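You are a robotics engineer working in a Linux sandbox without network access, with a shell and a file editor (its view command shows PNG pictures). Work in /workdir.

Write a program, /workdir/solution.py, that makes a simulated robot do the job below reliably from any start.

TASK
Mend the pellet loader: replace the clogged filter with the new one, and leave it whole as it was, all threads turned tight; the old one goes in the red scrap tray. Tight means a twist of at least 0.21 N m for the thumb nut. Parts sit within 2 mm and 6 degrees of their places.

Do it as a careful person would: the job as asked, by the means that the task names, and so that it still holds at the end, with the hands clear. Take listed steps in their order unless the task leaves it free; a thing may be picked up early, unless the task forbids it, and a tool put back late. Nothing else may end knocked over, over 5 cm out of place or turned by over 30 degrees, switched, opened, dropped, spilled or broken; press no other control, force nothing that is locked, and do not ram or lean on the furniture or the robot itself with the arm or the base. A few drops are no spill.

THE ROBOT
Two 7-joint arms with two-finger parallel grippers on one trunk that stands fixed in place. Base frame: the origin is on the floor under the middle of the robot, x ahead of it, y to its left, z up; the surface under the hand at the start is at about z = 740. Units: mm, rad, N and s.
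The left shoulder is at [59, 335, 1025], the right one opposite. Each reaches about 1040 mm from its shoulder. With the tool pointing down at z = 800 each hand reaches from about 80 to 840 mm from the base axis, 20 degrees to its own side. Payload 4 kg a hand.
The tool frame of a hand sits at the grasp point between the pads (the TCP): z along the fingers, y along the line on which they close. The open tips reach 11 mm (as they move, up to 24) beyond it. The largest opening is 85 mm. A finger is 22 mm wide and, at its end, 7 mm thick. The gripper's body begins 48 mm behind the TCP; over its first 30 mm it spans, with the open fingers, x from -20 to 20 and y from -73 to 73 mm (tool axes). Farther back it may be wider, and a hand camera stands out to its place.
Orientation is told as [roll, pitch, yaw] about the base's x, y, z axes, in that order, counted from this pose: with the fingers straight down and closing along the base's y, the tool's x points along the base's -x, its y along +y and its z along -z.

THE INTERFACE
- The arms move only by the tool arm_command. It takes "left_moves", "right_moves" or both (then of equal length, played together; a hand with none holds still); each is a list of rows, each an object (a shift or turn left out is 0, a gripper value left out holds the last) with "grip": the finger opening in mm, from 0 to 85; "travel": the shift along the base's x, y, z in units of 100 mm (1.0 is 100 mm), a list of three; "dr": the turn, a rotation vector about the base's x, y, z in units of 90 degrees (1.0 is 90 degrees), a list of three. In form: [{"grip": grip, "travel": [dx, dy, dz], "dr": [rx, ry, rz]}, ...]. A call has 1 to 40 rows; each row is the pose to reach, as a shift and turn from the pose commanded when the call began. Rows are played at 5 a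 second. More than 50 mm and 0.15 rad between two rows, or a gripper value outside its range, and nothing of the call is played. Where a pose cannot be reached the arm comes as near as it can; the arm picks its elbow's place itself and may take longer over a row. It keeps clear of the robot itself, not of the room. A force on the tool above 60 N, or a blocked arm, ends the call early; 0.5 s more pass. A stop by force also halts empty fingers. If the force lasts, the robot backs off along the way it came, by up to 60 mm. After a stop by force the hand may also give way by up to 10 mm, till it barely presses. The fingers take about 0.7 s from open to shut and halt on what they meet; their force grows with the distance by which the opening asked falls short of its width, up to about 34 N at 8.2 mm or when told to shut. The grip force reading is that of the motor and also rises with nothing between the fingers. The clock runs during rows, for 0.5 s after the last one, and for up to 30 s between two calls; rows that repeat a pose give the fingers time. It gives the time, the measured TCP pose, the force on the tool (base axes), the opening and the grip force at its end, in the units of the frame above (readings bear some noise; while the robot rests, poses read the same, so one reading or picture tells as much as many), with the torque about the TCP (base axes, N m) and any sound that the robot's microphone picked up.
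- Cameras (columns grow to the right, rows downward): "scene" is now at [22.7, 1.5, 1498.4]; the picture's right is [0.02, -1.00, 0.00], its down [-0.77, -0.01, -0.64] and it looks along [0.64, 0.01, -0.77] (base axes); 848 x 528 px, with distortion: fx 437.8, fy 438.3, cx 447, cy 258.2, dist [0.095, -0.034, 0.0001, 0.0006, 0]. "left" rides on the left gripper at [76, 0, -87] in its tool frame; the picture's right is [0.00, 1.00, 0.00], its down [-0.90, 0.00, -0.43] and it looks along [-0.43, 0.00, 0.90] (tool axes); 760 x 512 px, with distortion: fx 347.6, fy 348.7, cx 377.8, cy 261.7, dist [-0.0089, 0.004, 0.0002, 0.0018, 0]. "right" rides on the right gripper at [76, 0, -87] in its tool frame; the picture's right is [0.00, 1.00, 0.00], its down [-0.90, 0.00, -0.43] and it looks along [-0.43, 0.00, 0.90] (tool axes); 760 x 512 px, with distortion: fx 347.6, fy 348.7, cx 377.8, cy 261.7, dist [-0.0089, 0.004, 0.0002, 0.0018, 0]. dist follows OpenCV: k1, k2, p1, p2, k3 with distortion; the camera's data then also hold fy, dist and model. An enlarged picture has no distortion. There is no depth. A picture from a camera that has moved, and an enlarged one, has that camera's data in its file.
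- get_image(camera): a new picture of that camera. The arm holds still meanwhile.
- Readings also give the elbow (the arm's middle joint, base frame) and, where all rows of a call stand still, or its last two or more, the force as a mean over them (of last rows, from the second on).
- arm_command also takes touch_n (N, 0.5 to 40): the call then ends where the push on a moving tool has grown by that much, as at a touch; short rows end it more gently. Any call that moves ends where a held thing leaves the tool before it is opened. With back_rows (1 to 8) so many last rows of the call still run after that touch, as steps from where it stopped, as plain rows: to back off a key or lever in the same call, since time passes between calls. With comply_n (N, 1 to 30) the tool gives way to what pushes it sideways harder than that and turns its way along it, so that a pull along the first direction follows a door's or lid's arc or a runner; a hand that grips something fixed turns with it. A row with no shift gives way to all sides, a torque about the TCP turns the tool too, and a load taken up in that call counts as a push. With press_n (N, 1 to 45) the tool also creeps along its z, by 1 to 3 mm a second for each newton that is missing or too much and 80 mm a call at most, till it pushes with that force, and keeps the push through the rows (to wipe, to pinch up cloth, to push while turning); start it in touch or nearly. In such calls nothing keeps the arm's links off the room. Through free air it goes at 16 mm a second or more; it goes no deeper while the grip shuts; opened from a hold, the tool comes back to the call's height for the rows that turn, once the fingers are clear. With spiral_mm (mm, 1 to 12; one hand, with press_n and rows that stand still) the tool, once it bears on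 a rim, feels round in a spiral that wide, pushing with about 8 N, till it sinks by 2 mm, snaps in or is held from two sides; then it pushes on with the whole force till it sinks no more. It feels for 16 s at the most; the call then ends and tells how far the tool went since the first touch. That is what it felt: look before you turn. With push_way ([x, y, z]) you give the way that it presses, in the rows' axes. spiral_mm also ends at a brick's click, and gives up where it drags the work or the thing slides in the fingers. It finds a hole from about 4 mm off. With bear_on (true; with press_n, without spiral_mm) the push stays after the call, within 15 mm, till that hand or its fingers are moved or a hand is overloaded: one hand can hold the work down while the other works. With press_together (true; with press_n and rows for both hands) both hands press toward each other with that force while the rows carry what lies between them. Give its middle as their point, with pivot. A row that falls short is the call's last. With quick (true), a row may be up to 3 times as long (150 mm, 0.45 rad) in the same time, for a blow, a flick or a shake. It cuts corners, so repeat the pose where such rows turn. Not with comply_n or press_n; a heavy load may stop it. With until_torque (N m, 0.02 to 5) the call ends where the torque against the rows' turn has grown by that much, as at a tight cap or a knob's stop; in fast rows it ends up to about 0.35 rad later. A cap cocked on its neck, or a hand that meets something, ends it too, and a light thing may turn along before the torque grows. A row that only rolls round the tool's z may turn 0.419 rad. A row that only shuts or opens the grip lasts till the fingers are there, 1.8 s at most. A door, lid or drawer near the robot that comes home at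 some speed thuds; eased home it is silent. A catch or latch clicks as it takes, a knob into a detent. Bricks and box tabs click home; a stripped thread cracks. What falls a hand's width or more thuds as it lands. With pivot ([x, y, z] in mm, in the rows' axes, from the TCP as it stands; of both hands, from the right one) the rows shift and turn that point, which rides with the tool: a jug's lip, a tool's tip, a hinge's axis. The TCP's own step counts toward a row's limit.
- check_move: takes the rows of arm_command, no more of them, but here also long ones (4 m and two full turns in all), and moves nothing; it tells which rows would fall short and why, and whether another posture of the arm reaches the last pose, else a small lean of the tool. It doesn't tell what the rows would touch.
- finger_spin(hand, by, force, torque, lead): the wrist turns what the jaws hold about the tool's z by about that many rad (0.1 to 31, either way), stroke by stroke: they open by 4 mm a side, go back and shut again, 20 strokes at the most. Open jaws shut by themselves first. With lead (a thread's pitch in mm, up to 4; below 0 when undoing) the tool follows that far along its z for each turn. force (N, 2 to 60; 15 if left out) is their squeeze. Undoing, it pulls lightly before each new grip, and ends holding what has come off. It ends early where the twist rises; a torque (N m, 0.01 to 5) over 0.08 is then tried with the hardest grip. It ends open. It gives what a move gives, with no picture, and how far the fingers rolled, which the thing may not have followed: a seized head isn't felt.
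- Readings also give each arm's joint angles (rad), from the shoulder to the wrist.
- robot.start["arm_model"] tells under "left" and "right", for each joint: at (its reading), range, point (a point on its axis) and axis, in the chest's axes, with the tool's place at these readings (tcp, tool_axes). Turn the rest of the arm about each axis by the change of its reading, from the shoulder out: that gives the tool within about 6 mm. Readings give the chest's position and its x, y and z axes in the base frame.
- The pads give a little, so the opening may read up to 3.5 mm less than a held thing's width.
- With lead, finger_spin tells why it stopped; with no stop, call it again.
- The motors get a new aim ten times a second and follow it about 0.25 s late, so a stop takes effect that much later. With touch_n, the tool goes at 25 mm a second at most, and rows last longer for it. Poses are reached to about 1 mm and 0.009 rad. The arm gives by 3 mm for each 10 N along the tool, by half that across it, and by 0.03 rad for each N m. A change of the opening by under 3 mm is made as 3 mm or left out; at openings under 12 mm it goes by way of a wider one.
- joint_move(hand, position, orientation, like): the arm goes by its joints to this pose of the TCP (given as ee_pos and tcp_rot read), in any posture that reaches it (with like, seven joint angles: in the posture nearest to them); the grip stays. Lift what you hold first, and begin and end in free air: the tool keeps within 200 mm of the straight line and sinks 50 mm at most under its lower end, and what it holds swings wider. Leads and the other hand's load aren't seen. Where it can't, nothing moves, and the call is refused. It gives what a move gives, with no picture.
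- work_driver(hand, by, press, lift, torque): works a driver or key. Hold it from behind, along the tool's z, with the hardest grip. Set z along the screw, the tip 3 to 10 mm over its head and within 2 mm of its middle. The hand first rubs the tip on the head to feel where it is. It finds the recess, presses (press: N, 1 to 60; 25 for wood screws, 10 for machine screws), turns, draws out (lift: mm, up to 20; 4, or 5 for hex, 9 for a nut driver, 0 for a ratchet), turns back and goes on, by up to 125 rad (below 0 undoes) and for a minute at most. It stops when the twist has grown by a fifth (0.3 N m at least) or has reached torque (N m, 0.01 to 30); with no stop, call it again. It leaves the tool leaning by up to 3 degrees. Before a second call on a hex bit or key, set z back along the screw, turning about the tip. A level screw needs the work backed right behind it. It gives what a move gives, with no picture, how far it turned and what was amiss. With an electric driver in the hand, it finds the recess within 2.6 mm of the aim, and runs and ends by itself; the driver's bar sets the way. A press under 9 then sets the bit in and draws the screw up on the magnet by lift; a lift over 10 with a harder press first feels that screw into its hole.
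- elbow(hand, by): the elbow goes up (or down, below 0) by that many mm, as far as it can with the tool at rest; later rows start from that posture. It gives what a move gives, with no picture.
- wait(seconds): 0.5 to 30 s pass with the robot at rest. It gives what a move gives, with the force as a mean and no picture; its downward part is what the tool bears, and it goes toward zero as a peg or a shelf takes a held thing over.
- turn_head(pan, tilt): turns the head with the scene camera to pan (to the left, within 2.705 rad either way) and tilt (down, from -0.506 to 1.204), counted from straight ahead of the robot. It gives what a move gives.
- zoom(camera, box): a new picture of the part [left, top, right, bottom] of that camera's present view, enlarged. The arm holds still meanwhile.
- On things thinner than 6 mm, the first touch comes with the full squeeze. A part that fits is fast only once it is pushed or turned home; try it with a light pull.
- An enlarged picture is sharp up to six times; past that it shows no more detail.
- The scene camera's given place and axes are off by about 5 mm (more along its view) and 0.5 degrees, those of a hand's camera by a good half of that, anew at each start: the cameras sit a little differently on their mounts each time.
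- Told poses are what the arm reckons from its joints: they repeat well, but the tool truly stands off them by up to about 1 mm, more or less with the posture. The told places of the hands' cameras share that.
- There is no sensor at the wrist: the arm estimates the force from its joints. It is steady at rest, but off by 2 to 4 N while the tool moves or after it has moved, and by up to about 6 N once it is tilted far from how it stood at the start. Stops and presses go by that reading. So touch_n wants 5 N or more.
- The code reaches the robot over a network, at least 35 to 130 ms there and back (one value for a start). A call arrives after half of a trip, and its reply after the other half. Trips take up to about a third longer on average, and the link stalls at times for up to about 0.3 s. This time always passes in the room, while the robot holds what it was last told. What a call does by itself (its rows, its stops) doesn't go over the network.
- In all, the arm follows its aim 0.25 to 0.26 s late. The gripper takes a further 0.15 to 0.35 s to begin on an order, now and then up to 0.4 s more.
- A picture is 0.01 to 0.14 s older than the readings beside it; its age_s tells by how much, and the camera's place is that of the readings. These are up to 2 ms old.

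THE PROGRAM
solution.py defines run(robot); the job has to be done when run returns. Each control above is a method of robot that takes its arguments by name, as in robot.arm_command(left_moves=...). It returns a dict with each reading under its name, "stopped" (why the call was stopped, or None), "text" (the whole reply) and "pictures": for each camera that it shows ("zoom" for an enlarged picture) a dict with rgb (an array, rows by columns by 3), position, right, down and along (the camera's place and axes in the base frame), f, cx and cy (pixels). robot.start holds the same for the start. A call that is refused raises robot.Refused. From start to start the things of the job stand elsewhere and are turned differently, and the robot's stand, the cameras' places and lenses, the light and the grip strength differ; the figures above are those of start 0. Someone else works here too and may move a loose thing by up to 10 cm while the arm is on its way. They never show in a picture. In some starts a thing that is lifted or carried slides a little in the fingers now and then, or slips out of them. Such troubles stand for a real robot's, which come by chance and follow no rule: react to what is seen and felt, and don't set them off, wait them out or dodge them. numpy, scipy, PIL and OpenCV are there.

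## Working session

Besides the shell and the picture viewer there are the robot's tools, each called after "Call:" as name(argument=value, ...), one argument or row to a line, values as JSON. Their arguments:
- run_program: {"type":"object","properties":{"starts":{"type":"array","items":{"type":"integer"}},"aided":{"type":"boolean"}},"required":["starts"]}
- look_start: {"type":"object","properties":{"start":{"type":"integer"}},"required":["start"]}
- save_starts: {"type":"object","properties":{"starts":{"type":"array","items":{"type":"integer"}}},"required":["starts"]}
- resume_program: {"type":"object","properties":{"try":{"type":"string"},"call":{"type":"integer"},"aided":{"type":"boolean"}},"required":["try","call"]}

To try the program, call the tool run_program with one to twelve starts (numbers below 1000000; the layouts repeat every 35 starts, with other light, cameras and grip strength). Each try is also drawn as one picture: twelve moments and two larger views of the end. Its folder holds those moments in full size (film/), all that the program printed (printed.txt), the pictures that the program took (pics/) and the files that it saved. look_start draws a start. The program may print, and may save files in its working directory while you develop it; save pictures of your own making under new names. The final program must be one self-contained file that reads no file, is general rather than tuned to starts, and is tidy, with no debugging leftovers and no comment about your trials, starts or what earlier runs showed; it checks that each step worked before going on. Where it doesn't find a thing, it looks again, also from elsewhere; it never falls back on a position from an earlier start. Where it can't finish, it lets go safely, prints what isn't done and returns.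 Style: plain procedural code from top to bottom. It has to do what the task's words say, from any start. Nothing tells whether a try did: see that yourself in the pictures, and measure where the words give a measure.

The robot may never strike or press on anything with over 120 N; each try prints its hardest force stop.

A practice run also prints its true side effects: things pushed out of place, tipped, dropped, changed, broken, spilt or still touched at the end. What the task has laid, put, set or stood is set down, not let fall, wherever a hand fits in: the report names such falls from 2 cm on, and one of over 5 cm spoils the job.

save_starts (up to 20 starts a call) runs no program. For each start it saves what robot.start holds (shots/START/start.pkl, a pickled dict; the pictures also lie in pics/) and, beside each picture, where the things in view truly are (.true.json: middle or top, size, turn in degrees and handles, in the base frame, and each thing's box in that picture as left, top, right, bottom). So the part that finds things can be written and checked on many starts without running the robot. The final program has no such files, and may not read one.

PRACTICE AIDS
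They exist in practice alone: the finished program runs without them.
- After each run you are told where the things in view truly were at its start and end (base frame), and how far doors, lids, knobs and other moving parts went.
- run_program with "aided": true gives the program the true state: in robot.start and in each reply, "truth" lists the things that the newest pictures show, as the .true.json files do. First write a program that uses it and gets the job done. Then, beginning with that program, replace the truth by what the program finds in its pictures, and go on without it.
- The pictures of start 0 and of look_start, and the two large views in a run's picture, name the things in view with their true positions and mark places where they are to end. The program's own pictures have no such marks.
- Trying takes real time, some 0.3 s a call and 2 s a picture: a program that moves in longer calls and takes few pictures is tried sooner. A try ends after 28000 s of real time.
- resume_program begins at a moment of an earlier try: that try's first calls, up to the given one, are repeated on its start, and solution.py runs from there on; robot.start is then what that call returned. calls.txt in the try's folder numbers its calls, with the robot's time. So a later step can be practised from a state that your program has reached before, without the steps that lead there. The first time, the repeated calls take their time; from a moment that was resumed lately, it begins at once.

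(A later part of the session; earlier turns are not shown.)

View /workdir/pics/m.png

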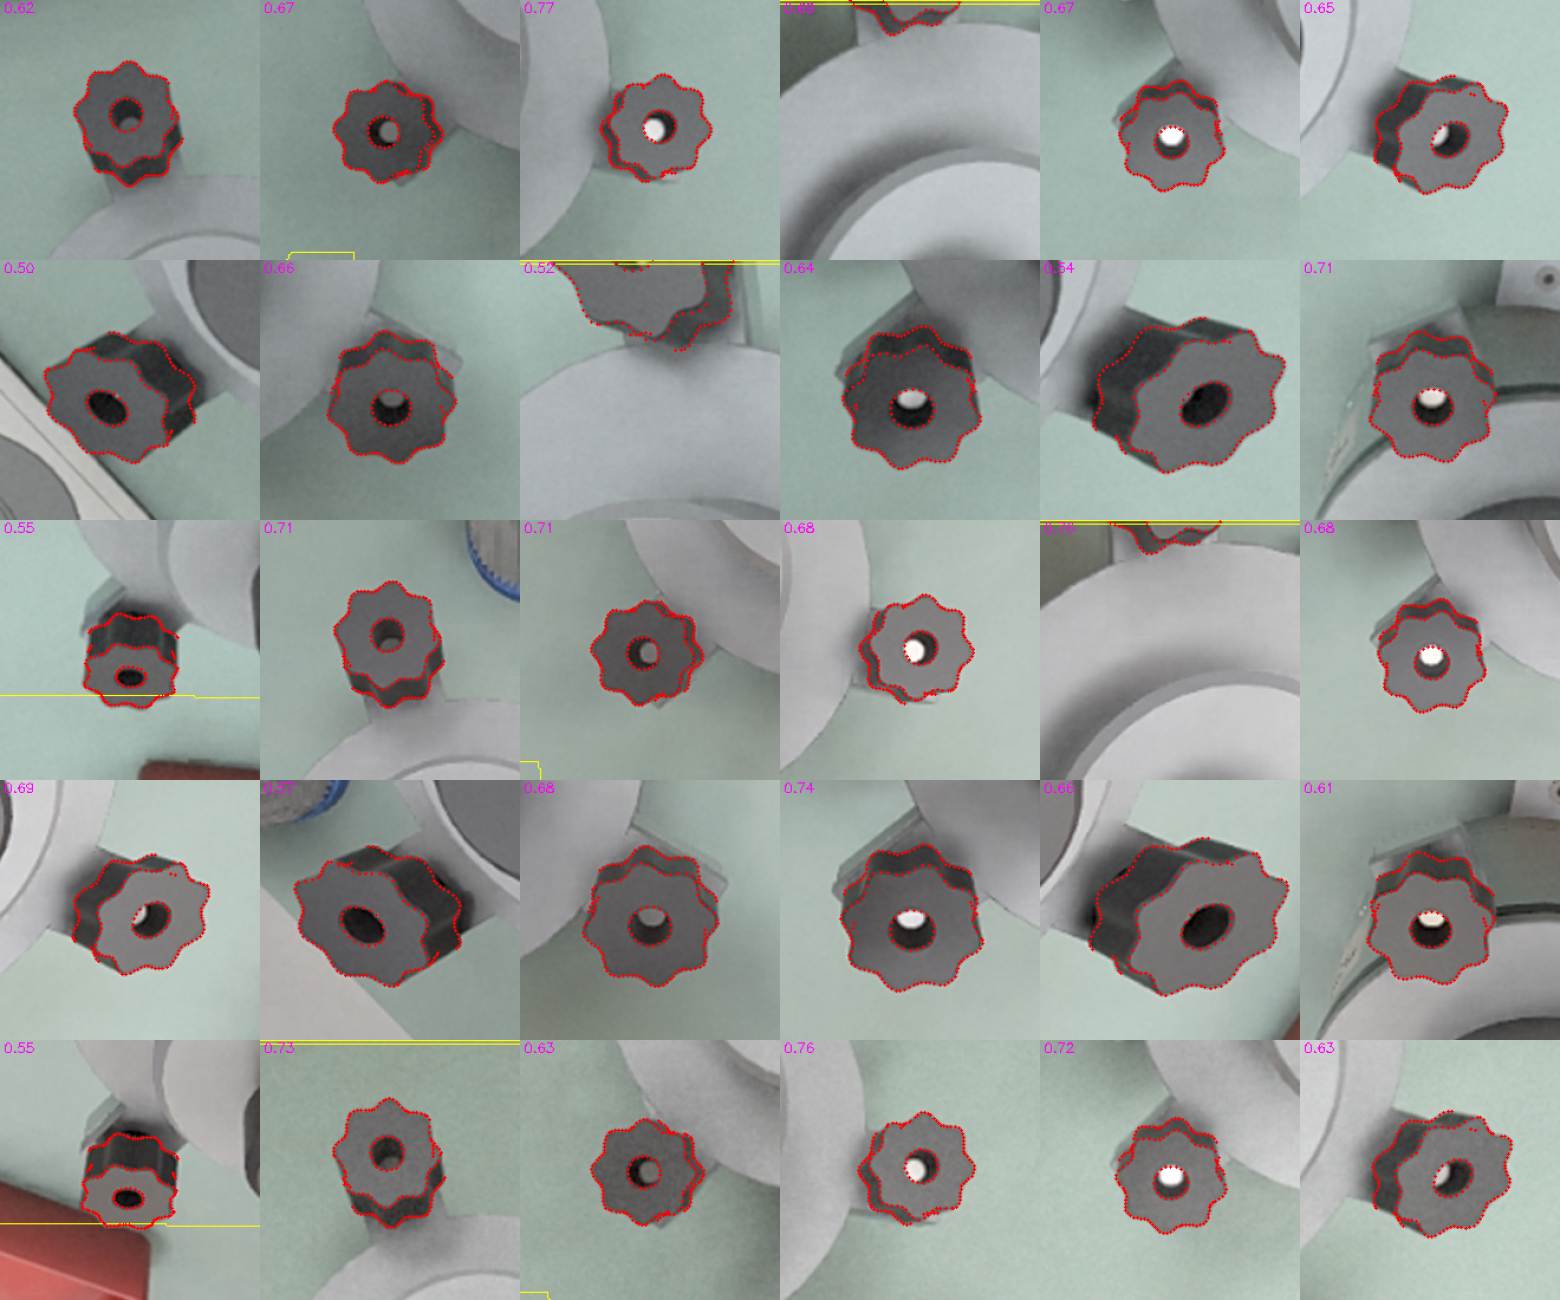

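```bash
cd /workdir && wc -l src/* dev/* && cat src/a_head.py
```

```text
  117 src/a_head.py
  172 src/b_motion.py
  248 src/c_vision.py
  170 src/d_look.py
  470 src/e_task.py
   22 dev/build.py
   81 dev/debug.py
   42 dev/e1.py
    7 dev/e2.py
   44 dev/e3.py
   36 dev/e4.py
   19 dev/e5.py
   66 dev/lib0.py
   67 dev/lib1.py
   10 dev/mont.py
   39 dev/off.py
   12 dev/t1.py
   33 dev/t2.py
   10 dev/t3.py
   43 dev/t4.py
   16 dev/vis0.py
 1724 total
"""Changes the filter of the pellet loader.

The thumb nuts, the lid and the filter cover come off and are parked on the table, the clogged
filter goes into the scrap tray, the new one goes in, and everything is put back and tightened.

A hand's state is [x, y, z, heading, tilt]: the pinch point between the pads, the direction in
which its camera stands out, and how far the fingers lean that way. A thing's pose is the middle
of its foot ("at") and its rotation ("rot"). Units: mm, rad, N.
"""
import cv2
import numpy as np
from scipy.optimize import least_squares
from scipy.spatial.transform import Rotation

TABLE = 740.0
UP = np.array([0.0, 0.0, 1.0])
DOWN = np.diag([-1.0, 1.0, -1.0])

SHOULDER = {"left": np.array([60.0, 330.0, 1025.0]), "right": np.array([60.0, -330.0, 1025.0])}
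REACH = 712.0           # shoulder to wrist, with the elbow still a little bent
WRIST = 326.0           # wrist to pinch point
PINCH = 16.7            # pinch point beyond the TCP

STUD_CIRCLE = 80.0
STUD_ANGLES = np.radians([0, 120, 240])
STUD_TOP = TABLE + 95
THREAD = 7.5            # how far a nut rises before it is free
RISE_PER_RAD = 1.25 / (2 * np.pi)
TIGHT = 0.21            # N m
NUTS = ["nut 1", "nut 2", "nut 3"]


def toward(angle):
    return np.stack([np.cos(angle), np.sin(angle), 0 * angle], -1)


def circle_of(angles, distance, *size):
    return [(distance * np.cos(angle), distance * np.sin(angle), *size) for angle in angles]


# hold: height of the pinch point over the foot; seat: height of the foot in the loader; entry: height of
# the foot as it meets spigot, bore or stud; solids: upright cylinders (x, y, radius, bottom, top).
FILTER = dict(height=72, width=55, hold=57, seat=TABLE + 14, entry=TABLE + 27, solids=[(0, 0, 28, 0, 72)])
PARTS = {
    "nut": dict(height=18, width=29.5, hold=13, seat=TABLE + 85, entry=STUD_TOP, solids=[(0, 0, 15, 0, 18)]),
    "lid": dict(height=63, width=34, hold=52, seat=TABLE + 80, entry=STUD_TOP,
                solids=[(0, 0, 68, 0, 5), (0, 0, 37, 5, 38), (0, 0, 17, 38, 63)]
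                + circle_of(STUD_ANGLES, STUD_CIRCLE, 18, 0, 5)),
    "cover": dict(height=29, width=22, hold=24, seat=TABLE + 78, entry=TABLE + 86,
                  solids=[(0, 0, 28, 0, 13), (0, 0, 11, 13, 29)]),
    "old filter": FILTER,
    "new filter": FILTER,
    "tray": dict(height=35, solids=[(x, y, 38, 0, 35) for x in (-44, 0, 44) for y in (-29, 29)]),
    "housing": dict(solids=[(0, 0, 14, 0, 27), (45, -78, 22, 0, 65), (56, -97, 22, 0, 65)]
                    + circle_of(np.radians(np.arange(0, 360, 12)), 66, 6, 0, 80)
                    + circle_of(STUD_ANGLES, STUD_CIRCLE, 18, 0, 80) + circle_of(STUD_ANGLES, STUD_CIRCLE, 4, 80, 95)),
}

world = {}      # the robot, its last reply and the state of each hand
things = {}     # where everything is believed to be
homes = {}      # where each part belongs


class Setback(Exception):
    """A step did not work, and may be tried again."""


def turn(vector):
    return Rotation.from_rotvec(vector).as_matrix()


def wrap(angle, period=2 * np.pi):
    return (angle + period / 2) % period - period / 2


def yaw_of(rot):
    return np.arctan2(rot[1, 0], rot[0, 0])


def apart(a, b):
    return np.linalg.norm(np.asarray(a)[..., :2] - np.asarray(b)[..., :2], axis=-1)


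def thing_at(kind, at, yaw=0.0):
    return {"kind": kind, "at": np.array(at, float), "rot": turn(UP * yaw)}


def tool_axes(state):
    return Rotation.from_euler("yz", [state[4], state[3] + np.pi]).as_matrix() @ DOWN


def gripper_boxes(width):
    """Fingers, links, body, wrist and camera as boxes (low corner, high corner) in tool axes from the pinch point."""
    half = width / 2
    tip = np.sqrt(57.5 ** 2 - (half - 5.5) ** 2) - 33 - PINCH
    side = [((-11, half, tip - 10), (11, half + 8, tip)),
            ((-12, half, tip - 40), (12, half + 14, tip - 10)),
            ((-15, half, tip - 60), (15, half + 32, tip - 40)),
            ((-20, min(half, 25), -93), (20, min(half + 36, 73), tip - 60))]
    other = [((a[0], -b[1], a[2]), (b[0], -a[1], b[2])) for a, b in side]
    return np.array(side + other + [((-20, -40, -93), (20, 40, -65)), ((-45, -45, -140), (45, 45, -93)),
                                    ((55, -20, -140), (100, 20, -93))], float)


def obstacles(*without):
    """Upright cylinders (x, y, radius, top) for everything known."""
    rows = []
    for name, thing in things.items():
        for x, y, radius, _, top in PARTS[thing["kind"]]["solids"] * (name not in without):
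            point = thing["at"] + thing["rot"] @ [x, y, top]
            rows.append([point[0], point[1], radius, point[2]])
    return np.array(rows).reshape(-1, 4)


def gaps(points, cylinders):
    """For each point and each cylinder: the level gap between them and the point's height over its top."""
    return apart(points[:, None], cylinders) - cylinders[:, 2], points[:, 2:] - cylinders[:, 3]
```

```bash
cd /workdir && cat src/b_motion.py
```

```text
# ---------------------------------------------------------------- moving

def reading(hand, name):
    return np.array(world["reply"][f"{hand}_{name}"], float)


def outward(hand, place):
    return np.arctan2(place[1] - SHOULDER[hand][1], place[0] - SHOULDER[hand][0])


def in_reach(hand, state):
    return 330 < np.linalg.norm(state[:3] - WRIST * tool_axes(state)[:, 2] - SHOULDER[hand]) < REACH


def raised(state, by):
    return state + [0, 0, by, 0, 0]


def tool_pose(hand):
    """The pinch point and the tool's axes as measured."""
    axes = Rotation.from_euler("xyz", reading(hand, "tcp_rot")).as_matrix() @ DOWN
    return reading(hand, "ee_pos") + PINCH * axes[:, 2], axes


def measured(hand):
    point, axes = tool_pose(hand)
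    out = outward(hand, point)
    return np.array([*point, out + wrap(np.arctan2(axes[0, 1], -axes[1, 1]) - out), np.arcsin(axes[2, 0])])


def take_measured(hand):
    """Takes the measured pose as the commanded one, as it is in free air and after a stop."""
    world[hand].update(state=measured(hand), aim=tool_pose(hand))


def play(hand, states, grip=None, quick=False):
    """Leads the hand through these states, one row each."""
    arm = world[hand]
    for first in range(0, len(states), 40):
        point, axes = arm["aim"]
        rows, spin = [], np.zeros(3)
        for state in states[first:first + 40]:
            new = tool_axes(state)
            short = Rotation.from_matrix(new @ axes.T).as_rotvec()
            long = short * (1 - 2 * np.pi / (np.linalg.norm(short) + 1e-9))
            spin = long if np.linalg.norm(long - spin) < np.linalg.norm(short - spin) else short
            shift = state[:3] - point - PINCH * (new[:, 2] - axes[:, 2])
            rows.append({"travel": (shift / 100).tolist(), "dr": (spin / (np.pi / 2)).tolist()})
            arm.update(state=np.array(state), aim=(state[:3].copy(), new))
        if grip is not None:
            rows[0]["grip"] = float(grip)
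        world["reply"] = world["robot"].arm_command(**{hand + "_moves": rows}, quick=quick)
        remark(hand)  #D
        stopped = world["reply"]["stopped"]
        if stopped:
            take_measured(hand)
        if arm["held"] and reading(hand, "grip_width") < PARTS[arm["held"]["kind"]]["width"] / 2:
            name = put_away(hand)
            things[name]["lost"] = True
            raise Setback(f"the {name} slipped out of the fingers")
        if stopped:
            raise Setback(stopped)


def line(start, goal, step=40.0, spin=0.14):
    count = max(1, int(np.ceil(max(np.linalg.norm((goal - start)[:3]) / step, np.linalg.norm((goal - start)[3:]) / spin))))
    return [start + (goal - start) * k / count for k in range(1, count + 1)]


def move(hand, goal, step=40.0, grip=None):
    play(hand, line(world[hand]["state"], goal, step), grip)


def set_grip(hand, width):
    play(hand, [world[hand]["state"]], width)


def settle(hand, goal):
    """In free air: makes sure that the hand has come to the goal."""
    for _ in range(3):
        if np.linalg.norm((measured(hand) - goal) * [1, 1, 1, 80, 80]) < 2:
            return
        log("settle", measured(hand) - goal)  #D
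        take_measured(hand)
        move(hand, goal)


def body_points(width, held=None):
    """Points on a hand and on what it holds, in tool axes from the pinch point."""
    parts = [np.stack(np.meshgrid(*[np.linspace(a, b, 2 + int((b - a) / 16)) for a, b in zip(low, high)]), -1).reshape(-1, 3)
             for low, high in gripper_boxes(width)]
    for x, y, radius, bottom, _ in PARTS[held["kind"]]["solids"] if held else []:
        for share in (0.4, 1):
            ring = [x, y, bottom] + share * radius * toward(np.radians(np.arange(0, 360, 15)))
            parts.append(held["at"] + ring @ held["rot"].T)
    return np.vstack(parts)


def travel(hand, goal, grip=None):
    """Takes the hand to the goal, over whatever lies between; a load goes no higher than it has to."""
    arm = world[hand]
    start, held = arm["state"], arm["held"]
    step, margin, over = (20, 14, 8) if held else (40, 22, 15)
    body = body_points(max(reading(hand, "grip_width"), grip or 0), held)
    cylinders = obstacles(held["name"] if held else None)
    way = np.array([start] + line(start, goal, step))
    for state in way[1:-1] if held else []:
        state[2] = TABLE
    for state in way:
        points = state[:3] + body @ tool_axes(state).T
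        level, height = gaps(points, cylinders)
        state[2] += max(0, TABLE + 36 - points[:, 2].min(), over - height[level < margin].min(initial=over))
    z = np.pad(way[:, 2], 1, "edge")
    z = np.max([z[:-2], z[1:-1], z[2:]], 0)
    way[:, 2] = np.minimum(np.maximum.accumulate(z), np.maximum.accumulate(z[::-1])[::-1])
    if way[0, 2] > start[2] + 3:
        move(hand, way[0], 1.2 * step)
    corners = [arm["state"], *way[1:], way[-1]]
    rows = [state for a, b in zip(corners, corners[1:]) for state in line(a, b, 44, 0.141)]
    play(hand, rows + line(way[-1], goal, step) + [goal], grip)
    settle(hand, goal)


def rest_state(hand):
    return np.array([400, 1.35 * SHOULDER[hand][1], TABLE + 260, 0, 0])


def unfold(hand):
    """Brings the arm aside by its joints, into a posture that leaves the wrist room to turn both ways."""
    state = rest_state(hand)
    axes = tool_axes(state)
    world["reply"] = world["robot"].joint_move(
        hand=hand, position=(state[:3] - PINCH * axes[:, 2]).tolist(),
        orientation=Rotation.from_matrix(axes @ DOWN).as_euler("xyz").tolist(), like=[0, 0.3, 0, 1.5, 0, 1.3, 0])
    take_measured(hand)


def use(hand):
    """Gets the other arm out of this one's way."""
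    other = "right" if hand == "left" else "left"
    if apart(world[other]["state"], rest_state(other)) > 30:
        travel(other, rest_state(other))


def held_pose(hand):
    point, axes = tool_pose(hand)
    held = world[hand]["held"]
    return dict(held, at=point + axes @ held["at"], rot=axes @ held["rot"])


def hold(hand, name, thing):
    """Notes that the hand holds this thing, in this pose."""
    point, axes = tool_pose(hand)
    world[hand]["held"] = dict(kind=thing["kind"], name=name, at=(thing["at"] - point) @ axes, rot=axes.T @ thing["rot"])


def put_away(hand):
    """Notes that what the hand held stays where it is now."""
    pose = held_pose(hand)
    things[pose["name"]] = thing_at(pose["kind"], pose["at"], yaw_of(pose["rot"]))
    world[hand]["held"] = None
    return pose["name"]


def carrying_state(hand, foot, heading):
    """The state in which the held thing stands upright with its foot at this point."""
    held = world[hand]["held"]
    state = np.array([*foot, heading, np.arctan2(held["rot"][0, 2], -held["rot"][2, 2])])
    state[:3] -= tool_axes(state) @ held["at"]
    return state
```

```bash
cd /workdir && cat src/c_vision.py
```

```text
# ---------------------------------------------------------------- pictures

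def project(pic, points):
    d = np.asarray(points, float) - pic["position"]
    depth = np.maximum(d @ pic["along"], 1.0)
    x, y = np.clip(d @ pic["right"] / depth, -1.5, 1.5), np.clip(d @ pic["down"] / depth, -1.5, 1.5)
    k1, k2, p1, p2, k3 = pic.get("dist", np.zeros(5))
    r = x * x + y * y
    gain = 1 + r * (k1 + r * (k2 + r * k3))
    x, y = x * gain + 2 * p1 * x * y + p2 * (r + 2 * x * x), y * gain + p1 * (r + 2 * y * y) + 2 * p2 * x * y
    return np.stack([pic["cx"] + pic["f"] * x, pic["cy"] + pic.get("fy", pic["f"]) * y], -1)


def sample(image, pixels):
    pixels = pixels.astype(np.float32)
    return cv2.remap(image, pixels[..., 0], pixels[..., 1], cv2.INTER_LINEAR)


def corrected(pic, fix):
    """The picture with its camera shifted and turned by fix, given in the camera's own axes."""
    axes = np.stack([pic["right"], pic["down"], pic["along"]], 1)
    right, down, along = (axes @ turn(fix[3:])).T
    return dict(pic, position=pic["position"] + axes @ fix[:3], right=right, down=down, along=along)


def prepared(pic, point=None, axes=None, width=None):
    """Adds log colours and the mask of pixels that a hand's own fingers leave free."""
    free = np.ones(pic["rgb"].shape[:2], np.float32)
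    free[:2] = free[-2:] = free[:, :2] = free[:, -2:] = 0
    if point is not None:
        for low, high in gripper_boxes(width)[:9]:
            corners = np.stack(np.meshgrid(*zip(low - 0.7, high + 0.7)), -1).reshape(-1, 3)
            cv2.fillConvexPoly(free, cv2.convexHull(project(pic, point + corners @ axes.T).astype(np.int32)), 0)
    return dict(pic, free=free, log=np.log(cv2.GaussianBlur(pic["rgb"].astype(np.float32), (0, 0), 0.8) + 8))


def shade(pic, kind):
    """A picture in which things of this kind are brighter than what lies round them."""
    red, green, blue = np.moveaxis(pic["log"], -1, 0)
    if kind in ("old filter", "new filter"):
        return blue - (red + green) / 2
    if kind == "cover":
        return np.minimum(red - green, 1.5 * (green - blue))
    if kind == "tray":
        return red - green - np.maximum(green - blue, 0)
    return -(red + green + blue) / 3


def from_above(pic, image, middle, z, half, step):
    """The level plane at height z as seen in the picture: points, values and where it is in view."""
    line = np.arange(-half, half + step / 2, step)
    x, y = np.meshgrid(middle[0] + line, middle[1] + line, indexing="ij")
    points = np.stack([x, y, np.full_like(x, z)], -1)
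    pixels = project(pic, points)
    return points, sample(image, pixels), (sample(pic["free"], pixels) > 0.99).astype(np.float32)


def ring_contrast(values, seen, step, inner, outer):
    """How much brighter the inner ring (radii in mm) is than the outer one, round each point."""
    line = np.arange(-int(outer[1] / step), int(outer[1] / step) + 1) * step
    radius = np.hypot(*np.meshgrid(line, line))
    means, enough = [], True
    for low, high in (inner, outer):
        kernel = ((radius >= low) & (radius <= high)).astype(np.float32)
        share = cv2.filter2D(seen, -1, kernel / kernel.sum(), borderType=cv2.BORDER_CONSTANT)
        total = cv2.filter2D(values * seen, -1, kernel / kernel.sum(), borderType=cv2.BORDER_CONSTANT)
        means.append(total / np.maximum(share, 0.01))
        enough = enough & (share > 0.45)
    return np.where(enough, means[0] - means[1], 0).astype(np.float32)


# ---------------------------------------------------------------- fitting outlines

def wall(xy, bottom, top):
    """Edge points of an upright wall along a counter-clockwise line: x, y, two heights and the outward normal.

    The wall's outline lies at its bottom where it faces the camera and at its top elsewhere; nan leaves it out."""
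    along = np.gradient(xy, axis=0)
    along /= np.linalg.norm(along, axis=1, keepdims=True)
    return np.column_stack([xy, np.full(len(xy), bottom), np.full(len(xy), top), along[:, 1], -along[:, 0]])


def round_wall(radius, bottom, top, count, middle=(0, 0), hole=False, lobes=0.0):
    angle = np.linspace(0, 2 * np.pi, count, endpoint=False) * (-1 if hole else 1)
    return wall(middle + (radius + lobes * np.cos(8 * angle))[:, None] * toward(angle)[:, :2], bottom, top)


def lid_walls():
    walls = [round_wall(14, 63, 63, 40), round_wall(37, 38, 38, 60)]
    for angle in STUD_ANGLES:
        walls.append(wall(68 * toward(angle + np.linspace(0.24, 1.85, 24))[:, :2], 0.5, 4.7))
        walls.append(round_wall(5.4, 5, 5, 14, STUD_CIRCLE * toward(angle)[:2], hole=True))
        for a, b in (((70, -12), (92, -12)), ((94, -10), (94, 10)), ((92, 12), (70, 12))):
            walls.append(wall(np.linspace(a, b, 8) @ turn(UP * angle)[:2, :2].T, 0.5, 4.7))
    return walls


TRAY_CORNERS = np.array([(75, -60), (75, 60), (-75, 60), (-75, -60), (75, -60)])
FILTER_TOP = [round_wall(28, 67, 72, 90), round_wall(14, 67, 70.7, 40, hole=True)]
OUTLINES = {kind: np.vstack(walls) for kind, walls in {
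    "nut": [round_wall(13.8, 7.2, 17.6, 96, lobes=1.15), round_wall(13.6, 18, np.nan, 64, lobes=1.15),
            round_wall(4.6, 18, 18, 20, hole=True)],
    "lid": lid_walls(),
    "cover": [round_wall(28, 8, 13, 90)],
    "old filter": FILTER_TOP,
    "new filter": FILTER_TOP + [round_wall(28, 0, np.nan, 90)],
    "tray": [wall(np.linspace(a, b, 30)[3:-3], 0, 35) for a, b in zip(TRAY_CORNERS, TRAY_CORNERS[1:])]}.items()}


def outline(pic, thing):
    """The outline as the camera sees it: points in the thing's axes, their pixels, pixel normals, pixels per mm."""
    model, at, rot = OUTLINES[thing["kind"]], thing["at"], thing["rot"]
    eye = (pic["position"] - at) @ rot
    z = np.where(((eye[:2] - model[:, :2]) * model[:, 4:]).sum(1) > 0, model[:, 2], model[:, 3])
    model, z = model[np.isfinite(z)], z[np.isfinite(z)]
    local, normals = np.column_stack([model[:, :2], z]), np.column_stack([model[:, 4:], 0 * z])
    points = at + local @ rot.T
    pixels = project(pic, points)
    along = project(pic, points + 0.1 * np.cross(UP, normals) @ rot.T) - pixels
    across = along[:, ::-1] * [-1, 1] / (np.linalg.norm(along, axis=1, keepdims=True) + 1e-9)
    across *= np.sign((across * (project(pic, points + 0.1 * normals @ rot.T) - pixels)).sum(1))[:, None]
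    return local, pixels, across, pic["f"] / np.linalg.norm(points.mean(0) - pic["position"])


def edge_strength(pic, kind, pixels, across):
    """How clear an edge of this kind of thing runs through each pixel, square to its normal."""
    grey = kind in ("nut", "lid")
    image, steps = pic["log"] if grey else shade(pic, kind), []
    for way in (across[:, None], across[:, None, ::-1] * [-1, 1]):
        step = sample(image, pixels - 1.2 * way) - sample(image, pixels + 1.2 * way)
        steps.append(np.abs(step.mean(2)) + 1.5 * np.abs(step[..., 1] - step[..., 0]) if grey else step)
    return np.maximum(steps[0] - 0.7 * np.abs(steps[1]), 0) * (sample(pic["free"], pixels) > 0.99)


def fit_edges(scene, spread, reaches):
    """Finds the unknowns that draw outlines onto edges; scene turns them into pairs of a picture and a thing.

    Gives the unknowns and the share of the outlines in view that then lies on an edge."""
    spread, change = np.array(spread, float), np.zeros(len(spread))
    for reach in reaches:
        scenes = [scene((change + nudge) * spread) for nudge in np.vstack([0 * change, 0.001 * np.eye(len(change))])]
        table = []
        for (pic, thing), *nudged in zip(*scenes):
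            local, pixels, across, scale = outline(pic, thing)
            count = int(max(4, 2 * reach * scale))
            offsets = 0.5 * np.arange(-count, count + 1)
            strength = edge_strength(pic, thing["kind"], pixels[:, None] + offsets[:, None] * across[:, None], across)
            best = np.argmax(strength * (1 - 0.5 * (offsets / offsets[-1]) ** 2), 1).clip(1, 2 * count - 1)
            left, peak, right = (strength[np.arange(len(best)), best + k] for k in (-1, 0, 1))
            found = offsets[best] + 0.25 * np.clip((right - left) / np.maximum(2 * peak - left - right, 1e-6), -2, 2)
            clear = (peak > 0.03) * (peak >= np.maximum(left, right)) * np.minimum(peak / 0.12, 1)
            slopes = [((project(p, t["at"] + local @ t["rot"].T) - pixels) * across).sum(1) / 0.001 for p, t in nudged]
            rows = np.column_stack([found, clear, np.full(len(found), scale), *slopes])
            table.append(rows[sample(pic["free"], pixels[:, None])[:, 0] > 0.99])
        table = np.vstack(table)
        if len(table) < 20:
            return change * spread, 0.0
        (found, clear, scale), slopes = table[:, :3].T, table[:, 3:]
        step, width = 0 * change, np.maximum(0.7, 0.3 * reach * scale)
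        for _ in range(6):
            weight = clear / (1 + ((found - slopes @ step) / width) ** 2) ** 2 / width ** 2
            step = np.linalg.solve((slopes.T * weight) @ slopes + np.eye(len(step)), (slopes.T * weight) @ found - change)
        change += step
    return change * spread, np.mean((clear > 0) & (np.abs(found - slopes @ step) < np.maximum(0.8, 0.45 * scale)))


def moved(thing, axes, change):
    """The thing shifted along and turned about these axes; it turns about the middle of its top."""
    rot = turn(axes @ change[3:]) @ thing["rot"]
    lever = PARTS[thing["kind"]]["height"] * UP
    return dict(thing, at=thing["at"] + axes @ change[:3] + (thing["rot"] - rot) @ lever, rot=rot)


def fit(pic, thing, spread=(5, 5, 0, 0, 0, 0.2), axes=np.eye(3), reaches=(2, 1.5, 1, 1)):
    """The thing moved so that its outline fits the picture; spread tells how freely it may shift and turn."""
    change, match = fit_edges(lambda change: [(pic, moved(thing, axes, change))], spread, reaches)
    return dict(moved(thing, axes, change), match=match)


def rough_fit(pic, thing, half, axes=np.eye(3)[:, :2]):
    """Tries all shifts up to half along two axes, and all ways round, for the one with most edge under the outline."""
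    period, count = {"nut": (np.pi / 4, 5), "lid": (2 * np.pi / 3, 80)}.get(thing["kind"], (0, 1))
    turns = [turn(UP * period * (k - count // 2) / count) for k in range(count)]

    def best_shift(guess, half):
        local, _, across, scale = outline(pic, guess)
        line = np.linspace(-half, half, 2 * min(int(half * scale / 1.3), 20) + 1)
        shifts = np.stack(np.meshgrid(line, line), -1).reshape(-1, 2) @ axes.T
        pixels = project(pic, (guess["at"] + local @ guess["rot"].T)[:, None] + shifts)
        scores = np.minimum(edge_strength(pic, guess["kind"], pixels, across), 0.15).sum(0)
        return dict(guess, at=guess["at"] + shifts[np.argmax(scores)], score=scores.max())

    if thing["kind"] == "lid":
        thing, half = best_shift(thing, half), 0
    return max((best_shift(dict(thing, rot=thing["rot"] @ spin), half) for spin in turns), key=lambda t: t["score"])


# ---------------------------------------------------------------- finding things

# Height over the foot, inner and outer ring, least contrast between them.
SPOTS = {"nut": (14, (0, 12), (18, 24), 0.25), "lid": (57, (0, 15), (21, 28), 0.25),
         "cover": (12, (0, 25), (32, 40), 0.15), "old filter": (70, (16, 27), (32, 40), 0.1),
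         "new filter": (70, (16, 27), (32, 40), 0.35)}


def spots(pic, kind, middle, half, foot):
    """Places, best first, where the picture has a patch of this kind's size and colour."""
    height, inner, outer, least = SPOTS[kind]
    step = 1.5 if half < 250 else 2.5
    points, values, seen = from_above(pic, shade(pic, kind), middle, foot + height, half + outer[1], step)
    score = ring_contrast(values, seen, step, inner, outer)
    peaks = (score > least) & (score == cv2.dilate(score, np.ones((int(30 / step) | 1,) * 2)))
    peaks &= apart(points, middle) <= half
    order = np.argsort(-score[peaks])[:12]
    return [dict(thing_at(kind, p - height * UP), contrast=s) for p, s in zip(points[peaks][order], score[peaks][order])]


def spot_tray(pic, middle, half):
    points, values, seen = from_above(pic, shade(pic, "tray"), middle, TABLE + 20, half, 2.5)
    red = cv2.morphologyEx(((values > 0.5) * seen).astype(np.uint8), cv2.MORPH_CLOSE, np.ones((5, 5)))
    count, labels, stats, _ = cv2.connectedComponentsWithStats(red)
    if count < 2:
        return None
    patch = points[labels == 1 + np.argmax(stats[1:, cv2.CC_STAT_AREA])][:, :2]
    centre, size, angle = cv2.minAreaRect(patch.astype(np.float32))
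    if not (80 < min(size) < 170 and 110 < max(size) < 200):
        return None
    return thing_at("tray", [*centre, TABLE], np.radians(angle + (90 if size[1] > size[0] else 0)))


def spot_loader(pic, middle, half):
    """The closed loader, by its three dark nuts round the dark knob: its middle, yaw and how clear it is."""
    scores = []
    for kind in ("nut", "lid"):
        height, inner, outer, _ = SPOTS[kind]
        points, values, seen = from_above(pic, shade(pic, kind), middle, PARTS[kind]["seat"] + height, half, 2.5)
        scores.append(np.sqrt(ring_contrast(values, seen, 2.5, inner, outer).clip(0.01, 2)))
    best = (0, None, None)
    for yaw in np.radians(np.arange(-60, 60, 2)):
        total = scores[1].copy()
        for shift in np.round(toward(yaw + STUD_ANGLES)[:, :2] * STUD_CIRCLE / 2.5).astype(int):
            total *= np.roll(scores[0], -shift, (0, 1))
        index = np.unravel_index(np.argmax(total), total.shape)
        if total[index] > best[0]:
            best = (total[index], points[index] * [1, 1, 0], yaw)
    return best[1], best[2], np.sqrt(best[0])
```

```bash
cd /workdir && cat src/d_look.py
```

```text
# ---------------------------------------------------------------- looking

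def look(camera):
    pic = world["robot"].get_image(camera=camera)["pictures"][camera]
    if camera == "scene":
        keep(camera, pic)  #D
        return prepared(pic)
    keep(camera, pic)  #D
    return prepared(corrected(pic, world[camera]["fix"]), *tool_pose(camera), reading(camera, "grip_width"))


def view(hand, place):
    """A picture straight down onto a place from well above, or from as near to it as the hand gets."""
    use(hand)
    heading = outward(hand, place)
    state = np.array([place[0], place[1], TABLE + 210, heading, 0.4])
    state[:3] -= 70 * toward(heading)
    while not in_reach(hand, state) and apart(state, SHOULDER[hand]) > 400:
        state += [*(-15 * toward(heading)), 0, 0.02]
    travel(hand, state, 85)
    return look(hand)


def overview(pan=0.0, tilt=0.88):
    """A picture from the head, with both arms out of its way."""
    use("left")
    use("right")
    world["robot"].turn_head(pan=pan, tilt=tilt)
    return look("scene")


def hidden(pic, thing, cylinders):
    """Whether one of these cylinders stands in the thing's place or in the line of sight to it."""
    top = thing["at"] + (PARTS[thing["kind"]]["height"] - 5) * UP
    way = pic["position"] - top
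    level, height = gaps(top + np.outer(np.arange(0, 150, 4), way / np.linalg.norm(way)), cylinders)
    return bool(((level < 0) & (height < 0)).any())


def sight(name, pic, half, foot=None, least=0.55):
    """The upright thing of this name, if the picture shows it within half of its believed place."""
    thing = things[name]
    foot, cylinders = thing["at"][2] if foot is None else foot, obstacles(name, "tray")
    found = []
    for spot in spots(pic, thing["kind"], thing["at"], half, foot):
        if not hidden(pic, spot, cylinders):
            seen = best_fit(pic, dict(spot, rot=turn(UP * yaw_of(thing["rot"]))), spread=(9, 9, 2, 0, 0, 1))
            log("  sight", name, seen["at"], seen["match"], spot["contrast"])  #D
            if seen["match"] > least:
                found.append(seen)
    if not found:
        return None
    seen = min(found, key=lambda t: apart(t["at"], thing["at"]))
    seen["at"] = seen["at"] + (seen["at"] - pic["position"]) * (foot - seen["at"][2]) / (seen["at"] - pic["position"])[2]
    return fit(pic, seen, reaches=(1.5, 1))


def nearer_hand(place):
    return "left" if apart(place, SHOULDER["left"]) < max(800, apart(place, SHOULDER["right"])) else "right"


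def search(name):
    """Looks for a thing round the place where it was last believed to be, then all over the table."""
    last = things[name]["at"]
    for shift in [(0, 0), (-130, 0), (0, 160), (0, -160), (130, 0), None]:
        if shift is None:
            guess = sight(name, overview(), 500, TABLE, 0.38)
            if guess is None:
                break
            last, shift = guess["at"], (0, 0)
            things[name] = guess
        place = last + [*shift, 0]
        pic = view(nearer_hand(place), place)
        for foot in (TABLE, PARTS[things[name]["kind"]]["seat"]):
            seen = sight(name, pic, 260, foot)
            if seen and (foot == TABLE or apart(seen["at"], homes[name]["at"]) < 10):
                things[name] = seen
                return
    raise Setback(f"the {name} is nowhere to be seen")


def place_loader(middle, yaw):
    things["housing"] = thing_at("housing", [middle[0], middle[1], TABLE], yaw)
    for name in ("lid", "cover", "old filter", "new filter"):
        homes[name] = thing_at(name, [middle[0], middle[1], PARTS[name]["seat"]], yaw)
    for name, angle in zip(NUTS, STUD_ANGLES):
        homes[name] = thing_at("nut", things["housing"]["at"] + STUD_CIRCLE * toward(yaw + angle), yaw)
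        homes[name]["at"][2] = PARTS["nut"]["seat"]
    things.update({name: dict(home) for name, home in homes.items() if name != "new filter"})


def find_loader():
    """Spots the loader from the head and makes sure of it with the left hand's camera."""
    for pan, tilt in [(0, 0.88), (0.35, 0.8), (-0.35, 0.8), (0, 1.1)]:
        middle, yaw, clear = spot_loader(overview(pan, tilt), np.array([620.0, 0, 0]), 480)
        log("loader", middle, yaw, clear)  #D
        if clear > 0.3:
            middle, yaw, clear = spot_loader(view("left", middle), middle, 170)
            log("loader", middle, yaw, clear)  #D
            if clear > 0.4:
                return place_loader(middle, yaw)
    raise Setback("the loader is nowhere to be seen")


def find_spares():
    """Finds the scrap tray and the new filter."""
    middle = np.array([620.0, 0, TABLE])
    for pan, tilt in [(0, 0.88), (0.35, 0.8), (-0.35, 0.8), (0, 1.1)]:
        pic = overview(pan, tilt)
        tray = spot_tray(pic, middle, 560)
        if tray and "tray" not in things:
            things["tray"] = tray
        if "new filter" not in things:
            found = [best_fit(pic, spot) for spot in spots(pic, "new filter", middle, 480, TABLE)]
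            log("new", [(t["at"], t["match"]) for t in found])  #D
            if found and max(t["match"] for t in found) > 0.36:
                things["new filter"] = max(found, key=lambda t: t["match"])
        if "tray" in things and "new filter" in things:
            return
    raise Setback("the scrap tray or the new filter is nowhere to be seen")


def calibrate():
    """Sees the nuts from several sides, which tells how the left camera sits and where the loader truly is."""
    near = min((homes[name]["at"] for name in NUTS), key=lambda at: apart(at, SHOULDER["left"]))
    shots, middle, head = [], things["housing"]["at"], 12.5 * UP
    world["left"]["fix"] = np.zeros(6)
    for offset, height in [(0, 125), (-1.9, 80), (0, 65), (1.9, 80)]:
        travel("left", np.array([*(near + height * UP), outward("left", near) + offset, 0]), 70)
        shots.append((look("left"), tool_pose("left"), reading("left", "grip_width")))
    guess = np.array([0, 0, 0, 0, 0, 0, middle[0], middle[1], yaw_of(things["housing"]["rot"])])
    for half, depth in ((14, 8), (5, 1)):
        sightings = []
        for pic, pose, width in shots:
            better = prepared(corrected(pic, guess[:6]), *pose, width)
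            for name, angle in zip(NUTS, STUD_ANGLES):
                for spot in spots(better, "nut", homes[name]["at"], half, PARTS["nut"]["seat"])[:1]:
                    seen = best_fit(better, spot, spread=(9, 9, depth, 0, 0, 1))
                    log("  cal", name, seen["at"], seen["match"])  #D
                    if seen["match"] > 0.45:
                        sightings.append((pic, angle, project(better, seen["at"] + head)))
        if len(sightings) < 5:
            raise Setback("the nuts are not clearly seen")

        def misfit(x):
            foot = np.array([x[6], x[7], PARTS["nut"]["seat"]])
            errors = [project(corrected(pic, x[:6]), foot + STUD_CIRCLE * toward(x[8] + angle) + head) - pixel
                      for pic, angle, pixel in sightings]
            return np.concatenate(errors + [x[:6] / [4, 4, 6, 0.008, 0.008, 0.008]])

        result = least_squares(misfit, guess, loss="soft_l1", x_scale=[1, 1, 1, 0.01, 0.01, 0.01, 1, 1, 0.01])
        guess = result.x
        log("calibrated", guess, len(sightings), np.abs(result.fun[:-6]).mean())  #D
        place_loader(guess[6:8], guess[8])
    if np.median(np.abs(result.fun)) > 1.5:
        raise Setback("the views of the nuts do not agree")
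    world["left"]["fix"] = guess[:6]


def check_hold(hand):
    """Looks at the held thing to see whether it has slid or turned in the fingers."""
    pic, pose = look(hand), held_pose(hand)
    heading = measured(hand)[3]
    seen = fit(pic, pose, spread=(3, 0.3, 2, 0, 0.04, 0.1), axes=turn(UP * heading), reaches=(3, 2, 1.5, 1, 1))
    log("hold", pose["name"], (seen["at"] - pose["at"]) @ turn(UP * heading), Rotation.from_matrix(turn(-UP * heading) @ seen["rot"] @ pose["rot"].T @ turn(UP * heading)).as_rotvec(), seen["match"], seen["at"])  #D
    if seen["match"] < 0.5:
        raise Setback(f"the {pose['name']} has shifted in the fingers")
    hold(hand, pose["name"], seen)
```

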